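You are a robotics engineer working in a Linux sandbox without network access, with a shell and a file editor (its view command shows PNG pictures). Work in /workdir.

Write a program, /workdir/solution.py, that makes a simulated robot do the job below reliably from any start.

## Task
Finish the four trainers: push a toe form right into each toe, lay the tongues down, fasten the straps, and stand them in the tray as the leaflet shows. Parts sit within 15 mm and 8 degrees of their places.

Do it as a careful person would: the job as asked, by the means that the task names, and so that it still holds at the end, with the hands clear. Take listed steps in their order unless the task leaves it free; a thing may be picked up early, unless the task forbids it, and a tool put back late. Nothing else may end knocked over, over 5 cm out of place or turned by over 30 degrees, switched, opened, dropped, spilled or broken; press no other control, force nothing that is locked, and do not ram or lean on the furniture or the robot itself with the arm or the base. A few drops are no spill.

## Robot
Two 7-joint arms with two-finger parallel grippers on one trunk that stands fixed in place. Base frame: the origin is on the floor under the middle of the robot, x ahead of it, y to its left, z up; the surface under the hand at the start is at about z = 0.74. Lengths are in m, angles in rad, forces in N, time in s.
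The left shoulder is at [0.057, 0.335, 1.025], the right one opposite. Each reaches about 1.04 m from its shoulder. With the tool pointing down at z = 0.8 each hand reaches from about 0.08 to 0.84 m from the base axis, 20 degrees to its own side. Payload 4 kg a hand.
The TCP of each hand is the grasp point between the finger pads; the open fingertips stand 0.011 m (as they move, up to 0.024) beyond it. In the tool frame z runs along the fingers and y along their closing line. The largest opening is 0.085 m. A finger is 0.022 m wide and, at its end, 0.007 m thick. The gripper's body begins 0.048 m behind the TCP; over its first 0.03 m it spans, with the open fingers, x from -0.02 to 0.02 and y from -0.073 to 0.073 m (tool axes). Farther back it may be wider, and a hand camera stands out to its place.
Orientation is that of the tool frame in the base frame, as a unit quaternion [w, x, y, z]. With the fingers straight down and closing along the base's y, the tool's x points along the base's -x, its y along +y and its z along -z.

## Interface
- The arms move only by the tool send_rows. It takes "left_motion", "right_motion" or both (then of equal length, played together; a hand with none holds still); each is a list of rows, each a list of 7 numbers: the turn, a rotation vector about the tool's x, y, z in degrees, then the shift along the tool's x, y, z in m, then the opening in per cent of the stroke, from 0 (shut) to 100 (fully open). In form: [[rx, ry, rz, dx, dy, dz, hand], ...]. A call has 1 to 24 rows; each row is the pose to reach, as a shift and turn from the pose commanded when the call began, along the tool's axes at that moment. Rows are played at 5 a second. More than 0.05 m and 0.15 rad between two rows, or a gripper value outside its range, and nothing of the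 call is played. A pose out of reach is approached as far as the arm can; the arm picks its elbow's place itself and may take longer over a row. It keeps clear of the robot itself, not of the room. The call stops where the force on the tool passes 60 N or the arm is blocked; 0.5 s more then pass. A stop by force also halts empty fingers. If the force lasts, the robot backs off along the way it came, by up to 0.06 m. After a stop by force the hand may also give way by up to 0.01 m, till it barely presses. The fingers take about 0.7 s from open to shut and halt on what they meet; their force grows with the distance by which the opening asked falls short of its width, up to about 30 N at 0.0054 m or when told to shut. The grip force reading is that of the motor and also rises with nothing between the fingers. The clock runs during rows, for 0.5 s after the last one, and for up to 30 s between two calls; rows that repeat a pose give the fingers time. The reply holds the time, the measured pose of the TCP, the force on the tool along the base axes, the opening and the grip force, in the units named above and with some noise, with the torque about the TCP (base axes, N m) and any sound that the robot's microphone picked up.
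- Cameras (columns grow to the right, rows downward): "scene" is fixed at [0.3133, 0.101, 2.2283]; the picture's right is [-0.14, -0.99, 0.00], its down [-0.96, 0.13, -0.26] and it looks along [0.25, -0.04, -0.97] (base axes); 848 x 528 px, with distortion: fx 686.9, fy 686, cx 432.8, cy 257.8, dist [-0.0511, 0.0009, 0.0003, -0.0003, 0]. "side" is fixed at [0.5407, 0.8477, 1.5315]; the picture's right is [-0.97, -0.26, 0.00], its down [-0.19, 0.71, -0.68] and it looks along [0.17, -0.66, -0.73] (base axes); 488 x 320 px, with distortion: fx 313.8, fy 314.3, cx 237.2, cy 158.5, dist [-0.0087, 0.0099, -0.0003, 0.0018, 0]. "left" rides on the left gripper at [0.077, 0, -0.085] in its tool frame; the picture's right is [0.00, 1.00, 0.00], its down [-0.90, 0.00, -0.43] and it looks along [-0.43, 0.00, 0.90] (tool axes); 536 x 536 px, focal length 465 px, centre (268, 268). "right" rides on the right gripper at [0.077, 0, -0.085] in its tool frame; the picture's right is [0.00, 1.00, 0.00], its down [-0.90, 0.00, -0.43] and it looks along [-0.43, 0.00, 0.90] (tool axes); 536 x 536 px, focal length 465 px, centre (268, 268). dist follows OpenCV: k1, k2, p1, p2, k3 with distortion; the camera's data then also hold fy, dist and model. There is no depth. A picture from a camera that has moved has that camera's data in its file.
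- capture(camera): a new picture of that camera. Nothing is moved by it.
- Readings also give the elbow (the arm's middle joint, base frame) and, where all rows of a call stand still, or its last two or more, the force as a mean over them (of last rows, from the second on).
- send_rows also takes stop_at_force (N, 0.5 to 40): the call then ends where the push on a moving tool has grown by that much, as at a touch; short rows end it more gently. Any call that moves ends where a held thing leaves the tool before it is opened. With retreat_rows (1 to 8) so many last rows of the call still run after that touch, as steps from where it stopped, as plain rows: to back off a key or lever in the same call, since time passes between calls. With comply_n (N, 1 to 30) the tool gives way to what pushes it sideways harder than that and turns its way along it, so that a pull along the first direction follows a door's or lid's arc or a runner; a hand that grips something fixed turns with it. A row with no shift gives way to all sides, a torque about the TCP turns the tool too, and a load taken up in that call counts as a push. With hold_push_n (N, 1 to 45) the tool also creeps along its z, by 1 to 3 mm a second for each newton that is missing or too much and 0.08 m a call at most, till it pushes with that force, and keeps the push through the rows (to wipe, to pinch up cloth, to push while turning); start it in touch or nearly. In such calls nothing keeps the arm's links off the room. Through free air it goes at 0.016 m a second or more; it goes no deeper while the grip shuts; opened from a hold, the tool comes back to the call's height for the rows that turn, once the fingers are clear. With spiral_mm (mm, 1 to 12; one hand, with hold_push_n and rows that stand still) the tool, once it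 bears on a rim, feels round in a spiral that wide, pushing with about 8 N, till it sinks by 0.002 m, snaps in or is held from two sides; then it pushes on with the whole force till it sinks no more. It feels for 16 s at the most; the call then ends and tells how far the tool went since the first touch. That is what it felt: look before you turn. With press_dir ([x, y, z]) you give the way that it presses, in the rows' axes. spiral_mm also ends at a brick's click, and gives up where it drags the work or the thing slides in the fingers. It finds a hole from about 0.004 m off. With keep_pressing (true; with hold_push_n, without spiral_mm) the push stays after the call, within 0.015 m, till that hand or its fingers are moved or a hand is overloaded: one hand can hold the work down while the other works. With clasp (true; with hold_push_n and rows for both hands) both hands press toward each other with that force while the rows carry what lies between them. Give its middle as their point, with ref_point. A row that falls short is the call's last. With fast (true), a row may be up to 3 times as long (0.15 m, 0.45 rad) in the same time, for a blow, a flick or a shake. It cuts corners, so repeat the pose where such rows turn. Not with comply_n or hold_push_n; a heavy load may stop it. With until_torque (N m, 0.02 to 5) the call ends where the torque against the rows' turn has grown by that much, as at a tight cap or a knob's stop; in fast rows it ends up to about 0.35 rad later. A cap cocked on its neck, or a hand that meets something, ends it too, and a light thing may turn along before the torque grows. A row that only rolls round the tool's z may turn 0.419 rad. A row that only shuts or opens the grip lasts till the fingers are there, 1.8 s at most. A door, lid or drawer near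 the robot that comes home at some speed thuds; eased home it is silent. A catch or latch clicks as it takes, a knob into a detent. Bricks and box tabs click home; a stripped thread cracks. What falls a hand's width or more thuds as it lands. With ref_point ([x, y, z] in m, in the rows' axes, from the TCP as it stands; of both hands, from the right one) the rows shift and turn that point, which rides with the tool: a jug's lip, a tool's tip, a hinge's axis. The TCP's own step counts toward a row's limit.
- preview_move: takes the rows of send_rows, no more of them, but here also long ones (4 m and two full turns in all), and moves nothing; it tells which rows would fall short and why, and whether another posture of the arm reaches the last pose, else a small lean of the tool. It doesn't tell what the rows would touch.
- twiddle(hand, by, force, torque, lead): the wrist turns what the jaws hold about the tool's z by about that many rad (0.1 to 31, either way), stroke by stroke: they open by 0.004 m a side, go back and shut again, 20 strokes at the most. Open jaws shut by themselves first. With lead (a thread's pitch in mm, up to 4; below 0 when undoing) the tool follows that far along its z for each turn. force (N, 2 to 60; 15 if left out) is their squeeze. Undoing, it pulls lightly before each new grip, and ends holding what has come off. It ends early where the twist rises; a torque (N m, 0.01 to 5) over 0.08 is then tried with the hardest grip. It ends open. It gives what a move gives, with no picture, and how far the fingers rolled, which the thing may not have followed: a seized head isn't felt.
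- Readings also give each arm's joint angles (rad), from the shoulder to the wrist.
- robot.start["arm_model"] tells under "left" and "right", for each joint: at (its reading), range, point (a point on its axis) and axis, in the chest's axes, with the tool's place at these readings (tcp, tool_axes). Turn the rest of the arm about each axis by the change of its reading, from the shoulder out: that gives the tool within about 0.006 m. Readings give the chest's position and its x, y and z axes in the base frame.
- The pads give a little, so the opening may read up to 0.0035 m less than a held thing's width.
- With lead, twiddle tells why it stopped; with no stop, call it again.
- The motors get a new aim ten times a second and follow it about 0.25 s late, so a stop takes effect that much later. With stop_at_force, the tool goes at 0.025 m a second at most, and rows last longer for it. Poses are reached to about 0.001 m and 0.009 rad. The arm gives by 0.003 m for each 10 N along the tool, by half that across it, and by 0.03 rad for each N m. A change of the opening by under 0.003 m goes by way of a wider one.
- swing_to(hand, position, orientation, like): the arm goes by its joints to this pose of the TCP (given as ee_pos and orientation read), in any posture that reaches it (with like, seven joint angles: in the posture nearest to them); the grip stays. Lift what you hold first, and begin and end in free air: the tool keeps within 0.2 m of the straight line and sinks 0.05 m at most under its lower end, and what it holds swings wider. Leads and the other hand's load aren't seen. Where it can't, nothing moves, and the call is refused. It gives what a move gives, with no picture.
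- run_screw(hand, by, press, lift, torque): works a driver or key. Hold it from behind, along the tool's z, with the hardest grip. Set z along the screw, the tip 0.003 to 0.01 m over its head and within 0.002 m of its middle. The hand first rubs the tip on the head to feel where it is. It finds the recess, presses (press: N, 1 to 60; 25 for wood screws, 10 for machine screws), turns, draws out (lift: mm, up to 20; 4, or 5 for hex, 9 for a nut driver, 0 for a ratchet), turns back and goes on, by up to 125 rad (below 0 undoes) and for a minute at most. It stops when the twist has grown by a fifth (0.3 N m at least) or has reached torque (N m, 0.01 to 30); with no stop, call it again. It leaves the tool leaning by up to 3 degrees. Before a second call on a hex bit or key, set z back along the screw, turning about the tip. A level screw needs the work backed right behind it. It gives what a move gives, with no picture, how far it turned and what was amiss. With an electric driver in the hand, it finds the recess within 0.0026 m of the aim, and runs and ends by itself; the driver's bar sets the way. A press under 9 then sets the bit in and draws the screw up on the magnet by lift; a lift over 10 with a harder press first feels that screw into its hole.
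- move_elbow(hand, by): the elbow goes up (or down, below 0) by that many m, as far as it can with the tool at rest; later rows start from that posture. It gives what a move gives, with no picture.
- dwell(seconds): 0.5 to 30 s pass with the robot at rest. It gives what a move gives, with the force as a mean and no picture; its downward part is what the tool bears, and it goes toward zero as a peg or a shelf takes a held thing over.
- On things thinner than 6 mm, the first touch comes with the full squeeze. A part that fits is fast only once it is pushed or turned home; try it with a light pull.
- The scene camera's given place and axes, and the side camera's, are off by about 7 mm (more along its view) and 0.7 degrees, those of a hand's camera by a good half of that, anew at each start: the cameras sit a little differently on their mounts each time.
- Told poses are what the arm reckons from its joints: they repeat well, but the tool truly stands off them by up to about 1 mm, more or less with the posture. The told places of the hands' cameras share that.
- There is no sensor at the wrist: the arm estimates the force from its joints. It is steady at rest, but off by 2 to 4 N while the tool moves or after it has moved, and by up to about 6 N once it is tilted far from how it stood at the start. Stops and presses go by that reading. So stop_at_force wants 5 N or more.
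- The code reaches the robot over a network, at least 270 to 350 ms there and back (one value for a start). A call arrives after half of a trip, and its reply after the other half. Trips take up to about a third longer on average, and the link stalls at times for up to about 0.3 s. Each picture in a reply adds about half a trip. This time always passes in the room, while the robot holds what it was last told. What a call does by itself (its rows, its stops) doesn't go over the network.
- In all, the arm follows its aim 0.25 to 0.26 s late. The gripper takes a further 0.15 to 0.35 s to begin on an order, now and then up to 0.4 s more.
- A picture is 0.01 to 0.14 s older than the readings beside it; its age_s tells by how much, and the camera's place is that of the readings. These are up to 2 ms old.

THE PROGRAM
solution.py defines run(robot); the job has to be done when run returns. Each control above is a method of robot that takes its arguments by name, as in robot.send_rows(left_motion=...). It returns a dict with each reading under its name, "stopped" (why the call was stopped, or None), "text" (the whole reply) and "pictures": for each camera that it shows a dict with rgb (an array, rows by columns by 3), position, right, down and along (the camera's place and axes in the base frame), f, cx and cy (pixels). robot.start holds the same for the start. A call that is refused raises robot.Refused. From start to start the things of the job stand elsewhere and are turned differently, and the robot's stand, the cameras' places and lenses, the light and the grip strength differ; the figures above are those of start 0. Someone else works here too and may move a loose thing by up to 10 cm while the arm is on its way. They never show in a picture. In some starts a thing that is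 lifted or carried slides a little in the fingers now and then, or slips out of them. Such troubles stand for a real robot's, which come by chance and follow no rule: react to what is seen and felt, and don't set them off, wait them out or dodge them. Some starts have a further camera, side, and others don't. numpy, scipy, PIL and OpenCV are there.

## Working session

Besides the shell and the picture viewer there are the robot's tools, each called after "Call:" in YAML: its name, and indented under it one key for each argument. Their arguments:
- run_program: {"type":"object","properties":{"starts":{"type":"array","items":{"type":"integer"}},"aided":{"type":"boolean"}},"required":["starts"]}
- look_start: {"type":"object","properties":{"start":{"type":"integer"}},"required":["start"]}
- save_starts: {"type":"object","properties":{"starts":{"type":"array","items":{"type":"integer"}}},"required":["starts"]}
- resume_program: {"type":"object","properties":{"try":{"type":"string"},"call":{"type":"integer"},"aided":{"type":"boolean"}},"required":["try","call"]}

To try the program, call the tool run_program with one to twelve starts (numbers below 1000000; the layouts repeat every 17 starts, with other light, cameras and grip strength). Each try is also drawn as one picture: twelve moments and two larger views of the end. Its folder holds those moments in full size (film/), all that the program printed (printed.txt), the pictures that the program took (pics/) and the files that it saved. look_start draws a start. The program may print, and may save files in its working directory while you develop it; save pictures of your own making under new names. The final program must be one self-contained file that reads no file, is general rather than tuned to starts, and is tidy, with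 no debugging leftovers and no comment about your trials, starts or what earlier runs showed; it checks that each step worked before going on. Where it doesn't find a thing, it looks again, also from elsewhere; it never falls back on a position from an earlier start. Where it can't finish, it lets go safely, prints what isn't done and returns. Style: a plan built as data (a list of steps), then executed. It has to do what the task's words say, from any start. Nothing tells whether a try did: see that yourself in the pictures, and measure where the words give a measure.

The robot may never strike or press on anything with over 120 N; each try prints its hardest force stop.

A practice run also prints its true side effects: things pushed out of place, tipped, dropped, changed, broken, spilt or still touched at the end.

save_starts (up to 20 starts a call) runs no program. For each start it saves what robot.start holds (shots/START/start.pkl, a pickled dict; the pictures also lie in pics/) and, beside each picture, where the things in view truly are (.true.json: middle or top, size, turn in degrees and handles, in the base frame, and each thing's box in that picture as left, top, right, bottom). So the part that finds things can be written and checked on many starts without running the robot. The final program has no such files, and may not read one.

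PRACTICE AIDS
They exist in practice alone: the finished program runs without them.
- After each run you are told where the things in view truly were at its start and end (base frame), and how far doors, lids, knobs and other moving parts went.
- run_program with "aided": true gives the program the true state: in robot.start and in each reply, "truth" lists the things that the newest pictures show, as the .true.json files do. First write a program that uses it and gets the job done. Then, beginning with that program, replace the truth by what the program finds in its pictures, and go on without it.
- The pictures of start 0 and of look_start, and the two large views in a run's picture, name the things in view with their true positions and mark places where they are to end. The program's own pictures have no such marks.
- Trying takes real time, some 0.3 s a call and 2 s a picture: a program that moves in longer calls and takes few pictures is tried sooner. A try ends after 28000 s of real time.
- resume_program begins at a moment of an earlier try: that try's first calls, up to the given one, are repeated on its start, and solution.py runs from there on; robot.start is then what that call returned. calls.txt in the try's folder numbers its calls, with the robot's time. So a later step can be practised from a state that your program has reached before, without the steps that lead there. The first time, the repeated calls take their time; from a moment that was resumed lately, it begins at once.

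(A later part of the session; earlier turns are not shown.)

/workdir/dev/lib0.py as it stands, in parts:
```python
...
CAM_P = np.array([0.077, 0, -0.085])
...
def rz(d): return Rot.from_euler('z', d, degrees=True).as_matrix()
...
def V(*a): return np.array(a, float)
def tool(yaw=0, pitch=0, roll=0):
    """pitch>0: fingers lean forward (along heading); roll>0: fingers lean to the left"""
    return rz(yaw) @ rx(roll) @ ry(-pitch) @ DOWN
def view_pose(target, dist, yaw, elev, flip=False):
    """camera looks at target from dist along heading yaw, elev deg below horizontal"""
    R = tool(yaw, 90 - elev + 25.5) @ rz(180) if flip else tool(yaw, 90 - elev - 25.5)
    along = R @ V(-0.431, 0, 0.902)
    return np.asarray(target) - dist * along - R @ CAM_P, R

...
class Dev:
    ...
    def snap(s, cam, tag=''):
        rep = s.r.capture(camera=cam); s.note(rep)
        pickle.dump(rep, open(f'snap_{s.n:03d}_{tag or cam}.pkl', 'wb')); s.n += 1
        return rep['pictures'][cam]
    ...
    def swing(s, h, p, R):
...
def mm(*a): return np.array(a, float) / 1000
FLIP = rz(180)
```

View /workdir/v/a.png

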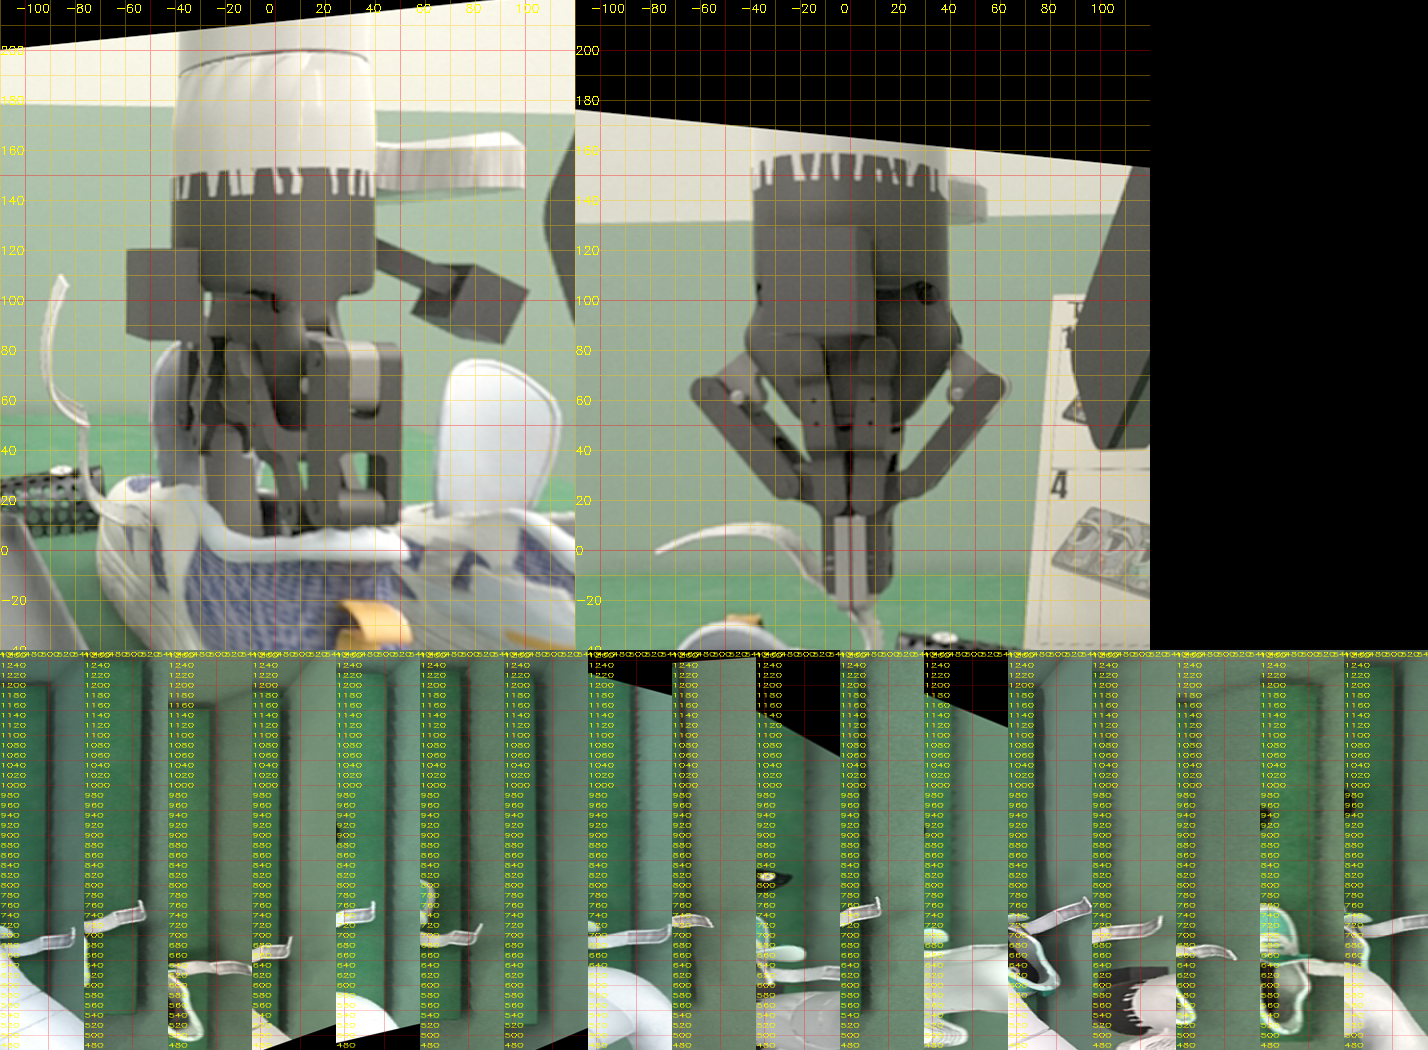

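```bash
cd /workdir/dev
cat > e7.py <<'EOF'

def run(robot):
    d = Dev(robot); log = []
    def cam(x, y, z, el, yaw=0):
        R = tool(yaw, 115.5 - el) @ FLIP
        return V(x, y, z) - R @ CAM_P, R
    def go(h, p, R):
        a = (h, d.last[h + '_joint angles'], d.cmd[h], (p, R)); d.go(h, p, R); log.append(a + (d.last[h + '_joint angles'], d.last['text']))
    d.swing('left', *cam(0.68, 0.46, 1.29, 82)); d.snap('left', 'surv')
    d.swing('right', *cam(0.68, -0.27, 1.29, 82)); d.snap('right', 'surv')
    for h, sg in (('left', 1), ('right', -1)):
        go(h, *cam(0.60, 0.08 + 0.04 * sg, 1.27, 72)); d.snap(h, 'tray')
        if sg > 0: go(h, *cam(0.38, 0.12, 1.10, 55)); d.snap(h, 'label')
        for t in list(d.things):
            if t['centre'][1] * sg < 0: continue
            o = V(*t['centre'][:2], 0.74)
            if t['name'].endswith('trainer'):
                S = rz(t['yaw'] + 90); y = np.clip(t['yaw'] + 90, -30, 60 if sg > 0 else 0)
                p = o + S @ mm(-30, 0, 230); p[1] = max(p[1], -0.38)
                go(h, p, tool(y, 20) @ FLIP); d.snap(h, 'shoe')
        for t in list(d.things):
            if t['centre'][1] * sg > 0 and t['name'] == 'toe form':
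                o = V(*t['centre'][:2], 0.76); o[1] = max(o[1], -0.38)
                go(h, *view_pose(o, 0.32, 0, 85 if o[0] < 0.9 else 68, True)); d.snap(h, 'form')
        go(h, *cam(0.45, 0.33 * sg, 1.2, 90))
    pickle.dump(log, open('jl.pkl', 'wb'))
    print(' ' * 1500 + '.')
EOF
cat lib0.py e7.py > ../solution.py
```

```text
(no output)
```

Call:
run_program:
  starts: [12,24,10,32,21,40]
  aided: true

```text
start 12: the program ran to its end; ended at 57 s after 28 calls; force stops 0; side effects: none; picture: runs/008_start12/film.png
truly, at the start (base frame, m): pair tray middle [0.648, 0.081, 0.752], turned -86.0 degrees; blue left trainer middle [0.633, 0.384, 0.793], turned -89.0 degrees; toe form middle [0.895, 0.481, 0.76], turned 95.0 degrees; blue right trainer middle [0.655, 0.543, 0.793], turned -81.0 degrees; toe form middle [0.843, 0.291, 0.76], turned 179.0 degrees; green left trainer middle [0.665, -0.417, 0.793], turned -62.0 degrees; toe form middle [0.877, -0.185, 0.76], turned -175.0 degrees; green right trainer middle [0.661, -0.245, 0.793], turned -91.0 degrees; toe form middle [0.851, -0.359, 0.76], turned 174.0 degrees; green right strap end middle [0.666, -0.168, 0.88], turned to 68.8 degrees (shut 0.0, open 70.0); blue left strap end middle [0.638, 0.307, 0.88], turned to 68.8 degrees (shut 0.0, open 70.0); green right inner collar middle [0.627, -0.217, 0.812], turned to -0.0 degrees (shut 0.0, open 28.0); green right strap middle [0.665, -0.186, 0.824], turned to 86.0 degrees (shut 0.0, open 88.0); blue left inner collar middle [0.599, 0.356, 0.812], turned to -0.0 degrees (shut 0.0, open 28.0); green right tongue middle [0.685, -0.247, 0.845], turned to 60.0 degrees (shut 0.0, open 75.0); green right outer collar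 middle [0.626, -0.274, 0.812], turned to -0.0 degrees (shut 0.0, open 28.0)
truly, at the end (base frame, m): pair tray middle [0.648, 0.081, 0.752], turned -86.0 degrees; blue left trainer middle [0.633, 0.384, 0.793], turned -89.0 degrees; toe form middle [0.895, 0.481, 0.76], turned 95.0 degrees; blue right trainer middle [0.655, 0.543, 0.793], turned -81.0 degrees; toe form middle [0.843, 0.291, 0.76], turned 179.0 degrees; green left trainer middle [0.665, -0.417, 0.793], turned -62.0 degrees; toe form middle [0.877, -0.185, 0.76], turned -175.0 degrees; green right trainer middle [0.661, -0.245, 0.793], turned -91.0 degrees; toe form middle [0.851, -0.359, 0.76], turned 174.0 degrees; blue left strap end middle [0.638, 0.307, 0.88], turned to 68.8 degrees (shut 0.0, open 70.0); blue left inner collar middle [0.599, 0.356, 0.812], turned to -0.0 degrees (shut 0.0, open 28.0); blue left outer collar middle [0.597, 0.413, 0.812], turned to -0.0 degrees (shut 0.0, open 28.0); blue left strap middle [0.637, 0.325, 0.824], turned to 86.0 degrees (shut 0.0, open 88.0); blue left tongue middle [0.656, 0.386, 0.845], turned to 60.0 degrees (shut 0.0, open 75.0); green right outer collar middle [0.626, -0.274, 0.812], turned to -0.0 degrees (shut 0.0, open 28.0); green left outer collar middle [0.62, -0.407, 0.812], turned to -0.0 degrees (shut 0.0, open 28.0)
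truly, parts that move: green right strap end turns from 0 (shut) to 70 (open) degrees: 68.8 at the start, 68.8 to 68.8 on the way, 68.8 at the end; blue left strap end turns from 0 (shut) to 70 (open) degrees: 68.8 at the start, 68.8 to 68.8 on the way, 68.8 at the end; green right inner collar turns from 0 (shut) to 28 (open) degrees: -0 at the start, -0 to -0 on the way, -0 at the end; green right strap turns from 0 (shut) to 88 (open) degrees: 86 at the start, 86 to 86 on the way, 86 at the end; blue left inner collar turns from 0 (shut) to 28 (open) degrees: -0 at the start, -0 to -0 on the way, -0 at the end; green right tongue turns from 0 (shut) to 75 (open) degrees: 60 at the start, 60 to 60 on the way, 60 at the end; green right outer collar turns from 0 (shut) to 28 (open) degrees: -0 at the start, -0 to -0 on the way, -0 at the end; green left outer collar turns from 0 (shut) to 28 (open) degrees: -0 at the start, -0 to -0 on the way, -0 at the end
   like [-0.54  0.36 -0.39  1.19  0.02  1.04  0.21] got [-0.54  0.36 -0.39  1.19  0.02  1.04  0.22] fk err [ 0.5 -1.2 -0.3]
   like [ 0.16  0.29  0.03  1.26  0.07  1.01 -0.15] got [ 0.13  0.29 -0.01  1.25  0.09  1.02 -0.17] fk err [-0.2  0.2  0.3]
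                                                                                                                                                                                                                                                                                                                                                                                                                                                                                                                                                                                                                                                                                                                                                                                                                                                                                                                                                                                                                                                                                                                                                                                                                                                                                                                                                                                                                                                                                                                                                            .

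start 24: the program ran to its end; ended at 55 s after 28 calls; force stops 0; side effects: none; picture: runs/008_start24/film.png
truly, at the start (base frame, m): pair tray middle [0.702, 0.078, 0.752], turned 92.0 degrees; blue left trainer middle [0.713, 0.369, 0.793], turned -86.0 degrees; toe form middle [1.005, 0.4, 0.76], turned -76.0 degrees; blue right trainer middle [0.698, 0.489, 0.793], turned -90.0 degrees; toe form middle [0.883, 0.368, 0.76], turned -179.0 degrees; green left trainer middle [0.673, -0.352, 0.793], turned -89.0 degrees; toe form middle [0.957, -0.189, 0.76], turned -85.0 degrees; green right trainer middle [0.706, -0.227, 0.793], turned -89.0 degrees; toe form middle [0.894, -0.353, 0.76], turned 23.0 degrees; blue left strap end middle [0.722, 0.292, 0.88], turned to 68.8 degrees (shut 0.0, open 70.0); blue left inner collar middle [0.681, 0.339, 0.812], turned to -0.0 degrees (shut 0.0, open 28.0); blue left strap middle [0.721, 0.31, 0.824], turned to 86.0 degrees (shut 0.0, open 88.0); blue left outer collar middle [0.676, 0.395, 0.812], turned to -0.0 degrees (shut 0.0, open 28.0); blue left tongue middle [0.737, 0.372, 0.845], turned to 60.0 degrees (shut 0.0, open 75.0); blue right outer collar middle [0.663, 0.46, 0.812], turned to -0.0 degrees (shut 0.0, open 28.0); green right strap end middle [0.708, -0.149, 0.88], turned to 68.8 degrees (shut 0.0, open 70.0)
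truly, at the end (base frame, m): pair tray middle [0.702, 0.078, 0.752], turned 92.0 degrees; blue left trainer middle [0.713, 0.369, 0.793], turned -86.0 degrees; toe form middle [1.005, 0.4, 0.76], turned -76.0 degrees; blue right trainer middle [0.698, 0.489, 0.793], turned -90.0 degrees; toe form middle [0.883, 0.368, 0.76], turned -179.0 degrees; green left trainer middle [0.673, -0.352, 0.793], turned -89.0 degrees; toe form middle [0.957, -0.189, 0.76], turned -85.0 degrees; green right trainer middle [0.706, -0.227, 0.793], turned -89.0 degrees; toe form middle [0.894, -0.353, 0.76], turned 23.0 degrees; green left strap end middle [0.677, -0.429, 0.88], turned to 68.8 degrees (shut 0.0, open 70.0); green left outer collar middle [0.638, -0.323, 0.812], turned to -0.0 degrees (shut 0.0, open 28.0); green left inner collar middle [0.639, -0.38, 0.812], turned to -0.0 degrees (shut 0.0, open 28.0); blue left strap end middle [0.722, 0.292, 0.88], turned to 68.8 degrees (shut 0.0, open 70.0); green left tongue middle [0.697, -0.351, 0.845], turned to 60.0 degrees (shut 0.0, open 75.0); green left strap middle [0.676, -0.411, 0.824], turned to 86.0 degrees (shut 0.0, open 88.0); blue left inner collar middle [0.681, 0.339, 0.812], turned to -0.0 degrees (shut 0.0, open 28.0)
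truly, parts that move: blue left strap end turns from 0 (shut) to 70 (open) degrees: 68.8 at the start, 68.8 to 68.8 on the way, 68.8 at the end; blue left inner collar turns from 0 (shut) to 28 (open) degrees: -0 at the start, -0 to -0 on the way, -0 at the end; blue left strap turns from 0 (shut) to 88 (open) degrees: 86 at the start, 86 to 86 on the way, 86 at the end; blue left outer collar turns from 0 (shut) to 28 (open) degrees: -0 at the start, -0 to -0 on the way, -0 at the end; blue left tongue turns from 0 (shut) to 75 (open) degrees: 60 at the start, 60 to 60 on the way, 60 at the end; blue right outer collar turns from 0 (shut) to 28 (open) degrees: -0 at the start, -0 to -0 on the way, -0 at the end; green right strap end turns from 0 (shut) to 70 (open) degrees: 68.8 at the start, 68.8 to 68.8 on the way, 68.8 at the end; blue right strap end turns from 0 (shut) to 70 (open) degrees: 68.8 at the start, 68.8 to 68.8 on the way, 68.8 at the end
   like [-0.35  0.33 -0.09  1.2  -0.14  1.05  0.31] got [-0.33  0.34 -0.06  1.19 -0.16  1.06  0.32] fk err [ 0.   0.5 -0.7]
   like [ 0.16  0.29  0.03  1.26  0.07  1.01 -0.15] got [ 0.13  0.3  -0.    1.25  0.09  1.02 -0.16] fk err [ 0.7 -0.8  0.1]
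                                                                                                                                                                                                                                                                                                                                                                                                                                                                                                                                                                                                                                                                                                                                                                                                                                                                                                                                                                                                                                                                                                                                                                                                                                                                                                                                                                                                                                                                                                                                                            .

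start 10: the program ran to its end; ended at 62 s after 28 calls; force stops 0; side effects: none; picture: runs/008_start10/film.png
truly, at the start (base frame, m): pair tray middle [0.713, 0.081, 0.752], turned -89.0 degrees; blue left trainer middle [0.696, 0.371, 0.793], turned -92.0 degrees; toe form middle [0.93, 0.508, 0.76], turned 112.0 degrees; blue right trainer middle [0.694, 0.565, 0.793], turned -4.0 degrees; toe form middle [0.895, 0.356, 0.76], turned -178.0 degrees; green left trainer middle [0.697, -0.374, 0.793], turned -80.0 degrees; toe form middle [0.893, -0.19, 0.76], turned 3.0 degrees; green right trainer middle [0.701, -0.232, 0.793], turned -93.0 degrees; toe form middle [0.952, -0.3, 0.76], turned 88.0 degrees; green right strap end middle [0.708, -0.155, 0.88], turned to 68.8 degrees (shut 0.0, open 70.0); green right inner collar middle [0.667, -0.203, 0.812], turned to -0.0 degrees (shut 0.0, open 28.0); green right strap middle [0.706, -0.173, 0.824], turned to 86.0 degrees (shut 0.0, open 88.0); blue left strap end middle [0.696, 0.294, 0.88], turned to 68.8 degrees (shut 0.0, open 70.0); green right outer collar middle [0.665, -0.26, 0.812], turned to -0.0 degrees (shut 0.0, open 28.0); green right tongue middle [0.725, -0.234, 0.845], turned to 60.0 degrees (shut 0.0, open 75.0); blue left inner collar middle [0.66, 0.345, 0.812], turned to -0.0 degrees (shut 0.0, open 28.0)
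truly, at the end (base frame, m): pair tray middle [0.713, 0.081, 0.752], turned -89.0 degrees; blue left trainer middle [0.696, 0.371, 0.793], turned -92.0 degrees; toe form middle [0.93, 0.508, 0.76], turned 112.0 degrees; blue right trainer middle [0.694, 0.565, 0.793], turned -4.0 degrees; toe form middle [0.895, 0.356, 0.76], turned -178.0 degrees; green left trainer middle [0.697, -0.374, 0.793], turned -80.0 degrees; toe form middle [0.893, -0.19, 0.76], turned 3.0 degrees; green right trainer middle [0.701, -0.232, 0.793], turned -93.0 degrees; toe form middle [0.952, -0.3, 0.76], turned 88.0 degrees; blue left strap end middle [0.696, 0.294, 0.88], turned to 68.8 degrees (shut 0.0, open 70.0); green left outer collar middle [0.658, -0.352, 0.812], turned to -0.0 degrees (shut 0.0, open 28.0); blue left inner collar middle [0.66, 0.345, 0.812], turned to -0.0 degrees (shut 0.0, open 28.0); blue left outer collar middle [0.662, 0.402, 0.812], turned to -0.0 degrees (shut 0.0, open 28.0); green right outer collar middle [0.665, -0.26, 0.812], turned to -0.0 degrees (shut 0.0, open 28.0); blue right strap end middle [0.618, 0.573, 0.88], turned to 68.8 degrees (shut 0.0, open 70.0); green left inner collar middle [0.668, -0.408, 0.812], turned to -0.0 degrees (shut 0.0, open 28.0)
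truly, parts that move: green right strap end turns from 0 (shut) to 70 (open) degrees: 68.8 at the start, 68.8 to 68.8 on the way, 68.8 at the end; green right inner collar turns from 0 (shut) to 28 (open) degrees: -0 at the start, -0 to -0 on the way, -0 at the end; green right strap turns from 0 (shut) to 88 (open) degrees: 86 at the start, 86 to 86 on the way, 86 at the end; blue left strap end turns from 0 (shut) to 70 (open) degrees: 68.8 at the start, 68.8 to 68.8 on the way, 68.8 at the end; green right outer collar turns from 0 (shut) to 28 (open) degrees: -0 at the start, -0 to -0 on the way, -0 at the end; green right tongue turns from 0 (shut) to 75 (open) degrees: 60 at the start, 60 to 60 on the way, 60 at the end; blue left inner collar turns from 0 (shut) to 28 (open) degrees: -0 at the start, -0 to -0 on the way, -0 at the end; green left outer collar turns from 0 (shut) to 28 (open) degrees: -0 at the start, -0 to -0 on the way, -0 at the end
   like [-0.35  0.33 -0.09  1.2  -0.14  1.05  0.31] got [-0.35  0.33 -0.09  1.2  -0.14  1.05  0.31] fk err [ 0.  -0.6  0.6]
   like [ 0.16  0.29  0.03  1.25  0.07  1.01 -0.15] got [ 0.16  0.29  0.03  1.26  0.07  1.01 -0.15] fk err [-0.4 -0.4  0.6]
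                                                                                                                                                                                                                                                                                                                                                                                                                                                                                                                                                                                                                                                                                                                                                                                                                                                                                                                                                                                                                                                                                                                                                                                                                                                                                                                                                                                                                                                                                                                                                            .

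start 32: the program ran to its end; ended at 57 s after 28 calls; force stops 0; side effects: none; picture: runs/008_start32/film.png
truly, at the start (base frame, m): pair tray middle [0.635, 0.075, 0.752], turned 87.0 degrees; blue left trainer middle [0.652, 0.367, 0.793], turned -84.0 degrees; toe form middle [0.964, 0.517, 0.76], turned 110.0 degrees; blue right trainer middle [0.64, 0.495, 0.793], turned -92.0 degrees; toe form middle [0.915, 0.38, 0.76], turned 84.0 degrees; green left trainer middle [0.638, -0.4, 0.793], turned -90.0 degrees; toe form middle [0.902, -0.209, 0.76], turned -125.0 degrees; green right trainer middle [0.652, -0.215, 0.793], turned -96.0 degrees; toe form middle [0.903, -0.378, 0.76], turned -138.0 degrees; blue left strap end middle [0.663, 0.291, 0.88], turned to 68.8 degrees (shut 0.0, open 70.0); green right strap end middle [0.662, -0.139, 0.88], turned to 68.8 degrees (shut 0.0, open 70.0); green right inner collar middle [0.62, -0.184, 0.812], turned to -0.0 degrees (shut 0.0, open 28.0); blue left inner collar middle [0.62, 0.336, 0.812], turned to -0.0 degrees (shut 0.0, open 28.0); blue left strap middle [0.661, 0.308, 0.824], turned to 86.0 degrees (shut 0.0, open 88.0); green right strap middle [0.66, -0.156, 0.824], turned to 86.0 degrees (shut 0.0, open 88.0); green right outer collar middle [0.615, -0.241, 0.812], turned to -0.0 degrees (shut 0.0, open 28.0)
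truly, at the end (base frame, m): pair tray middle [0.635, 0.075, 0.752], turned 87.0 degrees; blue left trainer middle [0.652, 0.367, 0.793], turned -84.0 degrees; toe form middle [0.964, 0.517, 0.76], turned 110.0 degrees; blue right trainer middle [0.64, 0.495, 0.793], turned -92.0 degrees; toe form middle [0.915, 0.38, 0.76], turned 84.0 degrees; green left trainer middle [0.638, -0.4, 0.793], turned -90.0 degrees; toe form middle [0.902, -0.209, 0.76], turned -125.0 degrees; green right trainer middle [0.652, -0.215, 0.793], turned -96.0 degrees; toe form middle [0.903, -0.378, 0.76], turned -138.0 degrees; blue left strap end middle [0.663, 0.291, 0.88], turned to 68.8 degrees (shut 0.0, open 70.0); green left outer collar middle [0.604, -0.37, 0.812], turned to -0.0 degrees (shut 0.0, open 28.0); green left strap end middle [0.641, -0.477, 0.88], turned to 68.8 degrees (shut 0.0, open 70.0); blue left inner collar middle [0.62, 0.336, 0.812], turned to -0.0 degrees (shut 0.0, open 28.0); blue left outer collar middle [0.614, 0.392, 0.812], turned to -0.0 degrees (shut 0.0, open 28.0); green left inner collar middle [0.603, -0.427, 0.812], turned to -0.0 degrees (shut 0.0, open 28.0); green right outer collar middle [0.615, -0.241, 0.812], turned to -0.0 degrees (shut 0.0, open 28.0)
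truly, parts that move: blue left strap end turns from 0 (shut) to 70 (open) degrees: 68.8 at the start, 68.8 to 68.8 on the way, 68.8 at the end; green right strap end turns from 0 (shut) to 70 (open) degrees: 68.8 at the start, 68.8 to 68.8 on the way, 68.8 at the end; green right inner collar turns from 0 (shut) to 28 (open) degrees: -0 at the start, -0 to -0 on the way, -0 at the end; blue left inner collar turns from 0 (shut) to 28 (open) degrees: -0 at the start, -0 to -0 on the way, -0 at the end; blue left strap turns from 0 (shut) to 88 (open) degrees: 86 at the start, 86 to 86 on the way, 86 at the end; green right strap turns from 0 (shut) to 88 (open) degrees: 86 at the start, 86 to 86 on the way, 86 at the end; green right outer collar turns from 0 (shut) to 28 (open) degrees: -0 at the start, -0 to -0 on the way, -0 at the end; blue right strap end turns from 0 (shut) to 70 (open) degrees: 68.8 at the start, 68.8 to 68.8 on the way, 68.8 at the end
   like [-0.35  0.33 -0.09  1.2  -0.14  1.05  0.31] got [-0.34  0.33 -0.07  1.2  -0.15  1.04  0.32] fk err [ 0.3 -0.8 -0.1]
   like [ 0.16  0.29  0.03  1.25  0.07  1.01 -0.15] got [ 0.17  0.29  0.05  1.26  0.07  1.01 -0.14] fk err [-0.2 -0.3 -0.1]
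                                                                                                                                                                                                                                                                                                                                                                                                                                                                                                                                                                                                                                                                                                                                                                                                                                                                                                                                                                                                                                                                                                                                                                                                                                                                                                                                                                                                                                                                                                                                                            .

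start 21: the program ran to its end; ended at 60 s after 28 calls; force stops 0; side effects: none; picture: runs/008_start21/film.png
truly, at the start (base frame, m): pair tray middle [0.692, 0.079, 0.752], turned -89.0 degrees; blue left trainer middle [0.701, 0.37, 0.793], turned -88.0 degrees; toe form middle [0.997, 0.506, 0.76], turned -60.0 degrees; blue right trainer middle [0.686, 0.579, 0.793], turned -35.0 degrees; toe form middle [0.877, 0.318, 0.76], turned 177.0 degrees; green left trainer middle [0.719, -0.329, 0.793], turned -88.0 degrees; toe form middle [0.889, -0.221, 0.76], turned -4.0 degrees; green right trainer middle [0.692, -0.217, 0.793], turned -88.0 degrees; toe form middle [0.937, -0.387, 0.76], turned 119.0 degrees; green right strap end middle [0.693, -0.14, 0.88], turned to 68.8 degrees (shut 0.0, open 70.0); green right inner collar middle [0.657, -0.19, 0.812], turned to -0.0 degrees (shut 0.0, open 28.0); blue left strap end middle [0.707, 0.293, 0.88], turned to 68.8 degrees (shut 0.0, open 70.0); green right strap middle [0.693, -0.157, 0.824], turned to 86.0 degrees (shut 0.0, open 88.0); green right outer collar middle [0.659, -0.247, 0.812], turned to -0.0 degrees (shut 0.0, open 28.0); green right tongue middle [0.716, -0.217, 0.845], turned to 60.0 degrees (shut 0.0, open 75.0); blue left inner collar middle [0.668, 0.341, 0.812], turned to -0.0 degrees (shut 0.0, open 28.0)
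truly, at the end (base frame, m): pair tray middle [0.692, 0.079, 0.752], turned -89.0 degrees; blue left trainer middle [0.701, 0.37, 0.793], turned -88.0 degrees; toe form middle [0.997, 0.506, 0.76], turned -60.0 degrees; blue right trainer middle [0.686, 0.579, 0.793], turned -35.0 degrees; toe form middle [0.877, 0.318, 0.76], turned 177.0 degrees; green left trainer middle [0.719, -0.329, 0.793], turned -88.0 degrees; toe form middle [0.889, -0.221, 0.76], turned -4.0 degrees; green right trainer middle [0.692, -0.217, 0.793], turned -88.0 degrees; toe form middle [0.937, -0.387, 0.76], turned 119.0 degrees; blue left strap end middle [0.707, 0.293, 0.88], turned to 68.8 degrees (shut 0.0, open 70.0); blue left inner collar middle [0.668, 0.341, 0.812], turned to -0.0 degrees (shut 0.0, open 28.0); green right outer collar middle [0.659, -0.247, 0.812], turned to -0.0 degrees (shut 0.0, open 28.0); blue left outer collar middle [0.665, 0.398, 0.812], turned to -0.0 degrees (shut 0.0, open 28.0); green left strap end middle [0.725, -0.406, 0.88], turned to 68.8 degrees (shut 0.0, open 70.0); green left outer collar middle [0.683, -0.301, 0.812], turned to -0.0 degrees (shut 0.0, open 28.0); green left inner collar middle [0.686, -0.358, 0.812], turned to -0.0 degrees (shut 0.0, open 28.0)
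truly, parts that move: green right strap end turns from 0 (shut) to 70 (open) degrees: 68.8 at the start, 68.8 to 68.8 on the way, 68.8 at the end; green right inner collar turns from 0 (shut) to 28 (open) degrees: -0 at the start, -0 to -0 on the way, -0 at the end; blue left strap end turns from 0 (shut) to 70 (open) degrees: 68.8 at the start, 68.8 to 68.8 on the way, 68.8 at the end; green right strap turns from 0 (shut) to 88 (open) degrees: 86 at the start, 86 to 86 on the way, 86 at the end; green right outer collar turns from 0 (shut) to 28 (open) degrees: -0 at the start, -0 to -0 on the way, -0 at the end; green right tongue turns from 0 (shut) to 75 (open) degrees: 60 at the start, 60 to 60 on the way, 60 at the end; blue left inner collar turns from 0 (shut) to 28 (open) degrees: -0 at the start, -0 to -0 on the way, -0 at the end; green left outer collar turns from 0 (shut) to 28 (open) degrees: -0 at the start, -0 to -0 on the way, -0 at the end
   like [-0.35  0.33 -0.09  1.2  -0.14  1.05  0.31] got [-0.33  0.33 -0.05  1.2  -0.16  1.05  0.32] fk err [ 0.5 -0.1  0.8]
   like [ 0.16  0.29  0.03  1.26  0.07  1.01 -0.15] got [ 0.13  0.3  -0.01  1.25  0.09  1.02 -0.16] fk err [ 0.1  0.5 -0.1]
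                                                                                                                                                                                                                                                                                                                                                                                                                                                                                                                                                                                                                                                                                                                                                                                                                                                                                                                                                                                                                                                                                                                                                                                                                                                                                                                                                                                                                                                                                                                                                            .

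start 40: the program ran to its end; ended at 57 s after 28 calls; force stops 0; side effects: none; picture: runs/008_start40/film.png
truly, at the start (base frame, m): pair tray middle [0.711, 0.089, 0.752], turned -91.0 degrees; blue left trainer middle [0.698, 0.365, 0.793], turned -90.0 degrees; toe form middle [0.905, 0.494, 0.76], turned 179.0 degrees; blue right trainer middle [0.71, 0.528, 0.793], turned -77.0 degrees; toe form middle [0.893, 0.297, 0.76], turned 179.0 degrees; green left trainer middle [0.685, -0.331, 0.793], turned -94.0 degrees; toe form middle [0.902, -0.191, 0.76], turned -101.0 degrees; green right trainer middle [0.679, -0.201, 0.793], turned -95.0 degrees; toe form middle [0.969, -0.318, 0.76], turned -8.0 degrees; green right strap end middle [0.689, -0.124, 0.88], turned to 68.8 degrees (shut 0.0, open 70.0); green right outer collar middle [0.642, -0.227, 0.812], turned to -0.0 degrees (shut 0.0, open 28.0); green right inner collar middle [0.646, -0.17, 0.812], turned to -0.0 degrees (shut 0.0, open 28.0); green right tongue middle [0.702, -0.204, 0.845], turned to 60.0 degrees (shut 0.0, open 75.0); green left outer collar middle [0.652, -0.3, 0.812], turned to -0.0 degrees (shut 0.0, open 28.0); green right strap middle [0.687, -0.142, 0.824], turned to 86.0 degrees (shut 0.0, open 88.0); green left inner collar middle [0.648, -0.357, 0.812], turned to -0.0 degrees (shut 0.0, open 28.0)
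truly, at the end (base frame, m): pair tray middle [0.711, 0.089, 0.752], turned -91.0 degrees; blue left trainer middle [0.698, 0.365, 0.793], turned -90.0 degrees; toe form middle [0.905, 0.494, 0.76], turned 179.0 degrees; blue right trainer middle [0.71, 0.528, 0.793], turned -77.0 degrees; toe form middle [0.893, 0.297, 0.76], turned 179.0 degrees; green left trainer middle [0.685, -0.331, 0.793], turned -94.0 degrees; toe form middle [0.902, -0.191, 0.76], turned -101.0 degrees; green right trainer middle [0.679, -0.201, 0.793], turned -95.0 degrees; toe form middle [0.969, -0.318, 0.76], turned -8.0 degrees; green left strap end middle [0.683, -0.409, 0.88], turned to 68.8 degrees (shut 0.0, open 70.0); blue left strap end middle [0.702, 0.288, 0.88], turned to 68.8 degrees (shut 0.0, open 70.0); green left inner collar middle [0.648, -0.357, 0.812], turned to -0.0 degrees (shut 0.0, open 28.0); green left outer collar middle [0.652, -0.3, 0.812], turned to -0.0 degrees (shut 0.0, open 28.0); blue left inner collar middle [0.664, 0.337, 0.812], turned to -0.0 degrees (shut 0.0, open 28.0); green right outer collar middle [0.642, -0.227, 0.812], turned to -0.0 degrees (shut 0.0, open 28.0); blue left outer collar middle [0.663, 0.394, 0.812], turned to -0.0 degrees (shut 0.0, open 28.0)
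truly, parts that move: green right strap end turns from 0 (shut) to 70 (open) degrees: 68.8 at the start, 68.8 to 68.8 on the way, 68.8 at the end; green right outer collar turns from 0 (shut) to 28 (open) degrees: -0 at the start, -0 to -0 on the way, -0 at the end; green right inner collar turns from 0 (shut) to 28 (open) degrees: -0 at the start, -0 to -0 on the way, -0 at the end; green right tongue turns from 0 (shut) to 75 (open) degrees: 60 at the start, 60 to 60 on the way, 60 at the end; green left outer collar turns from 0 (shut) to 28 (open) degrees: -0 at the start, -0 to -0 on the way, -0 at the end; green right strap turns from 0 (shut) to 88 (open) degrees: 86 at the start, 86 to 86 on the way, 86 at the end; green left inner collar turns from 0 (shut) to 28 (open) degrees: -0 at the start, -0 to -0 on the way, -0 at the end; green left strap end turns from 0 (shut) to 70 (open) degrees: 68.8 at the start, 68.8 to 68.8 on the way, 68.8 at the end
   like [-0.35  0.33 -0.09  1.2  -0.14  1.05  0.31] got [-0.37  0.34 -0.12  1.2  -0.12  1.04  0.3 ] fk err [ 0.1 -0.1  1. ]
   like [-0.05  0.31 -0.28  1.25  0.22  1.03 -0.25] got [-0.04  0.31 -0.26  1.24  0.21  1.03 -0.24] fk err [-0.2  0.1 -0. ]
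                                                                                                                                                                                                                                                                                                                                                                                                                                                                                                                                                                                                                                                                                                                                                                                                                                                                                                                                                                                                                                                                                                                                                                                                                                                                                                                                                                                                                                                                                                                                                            .
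```

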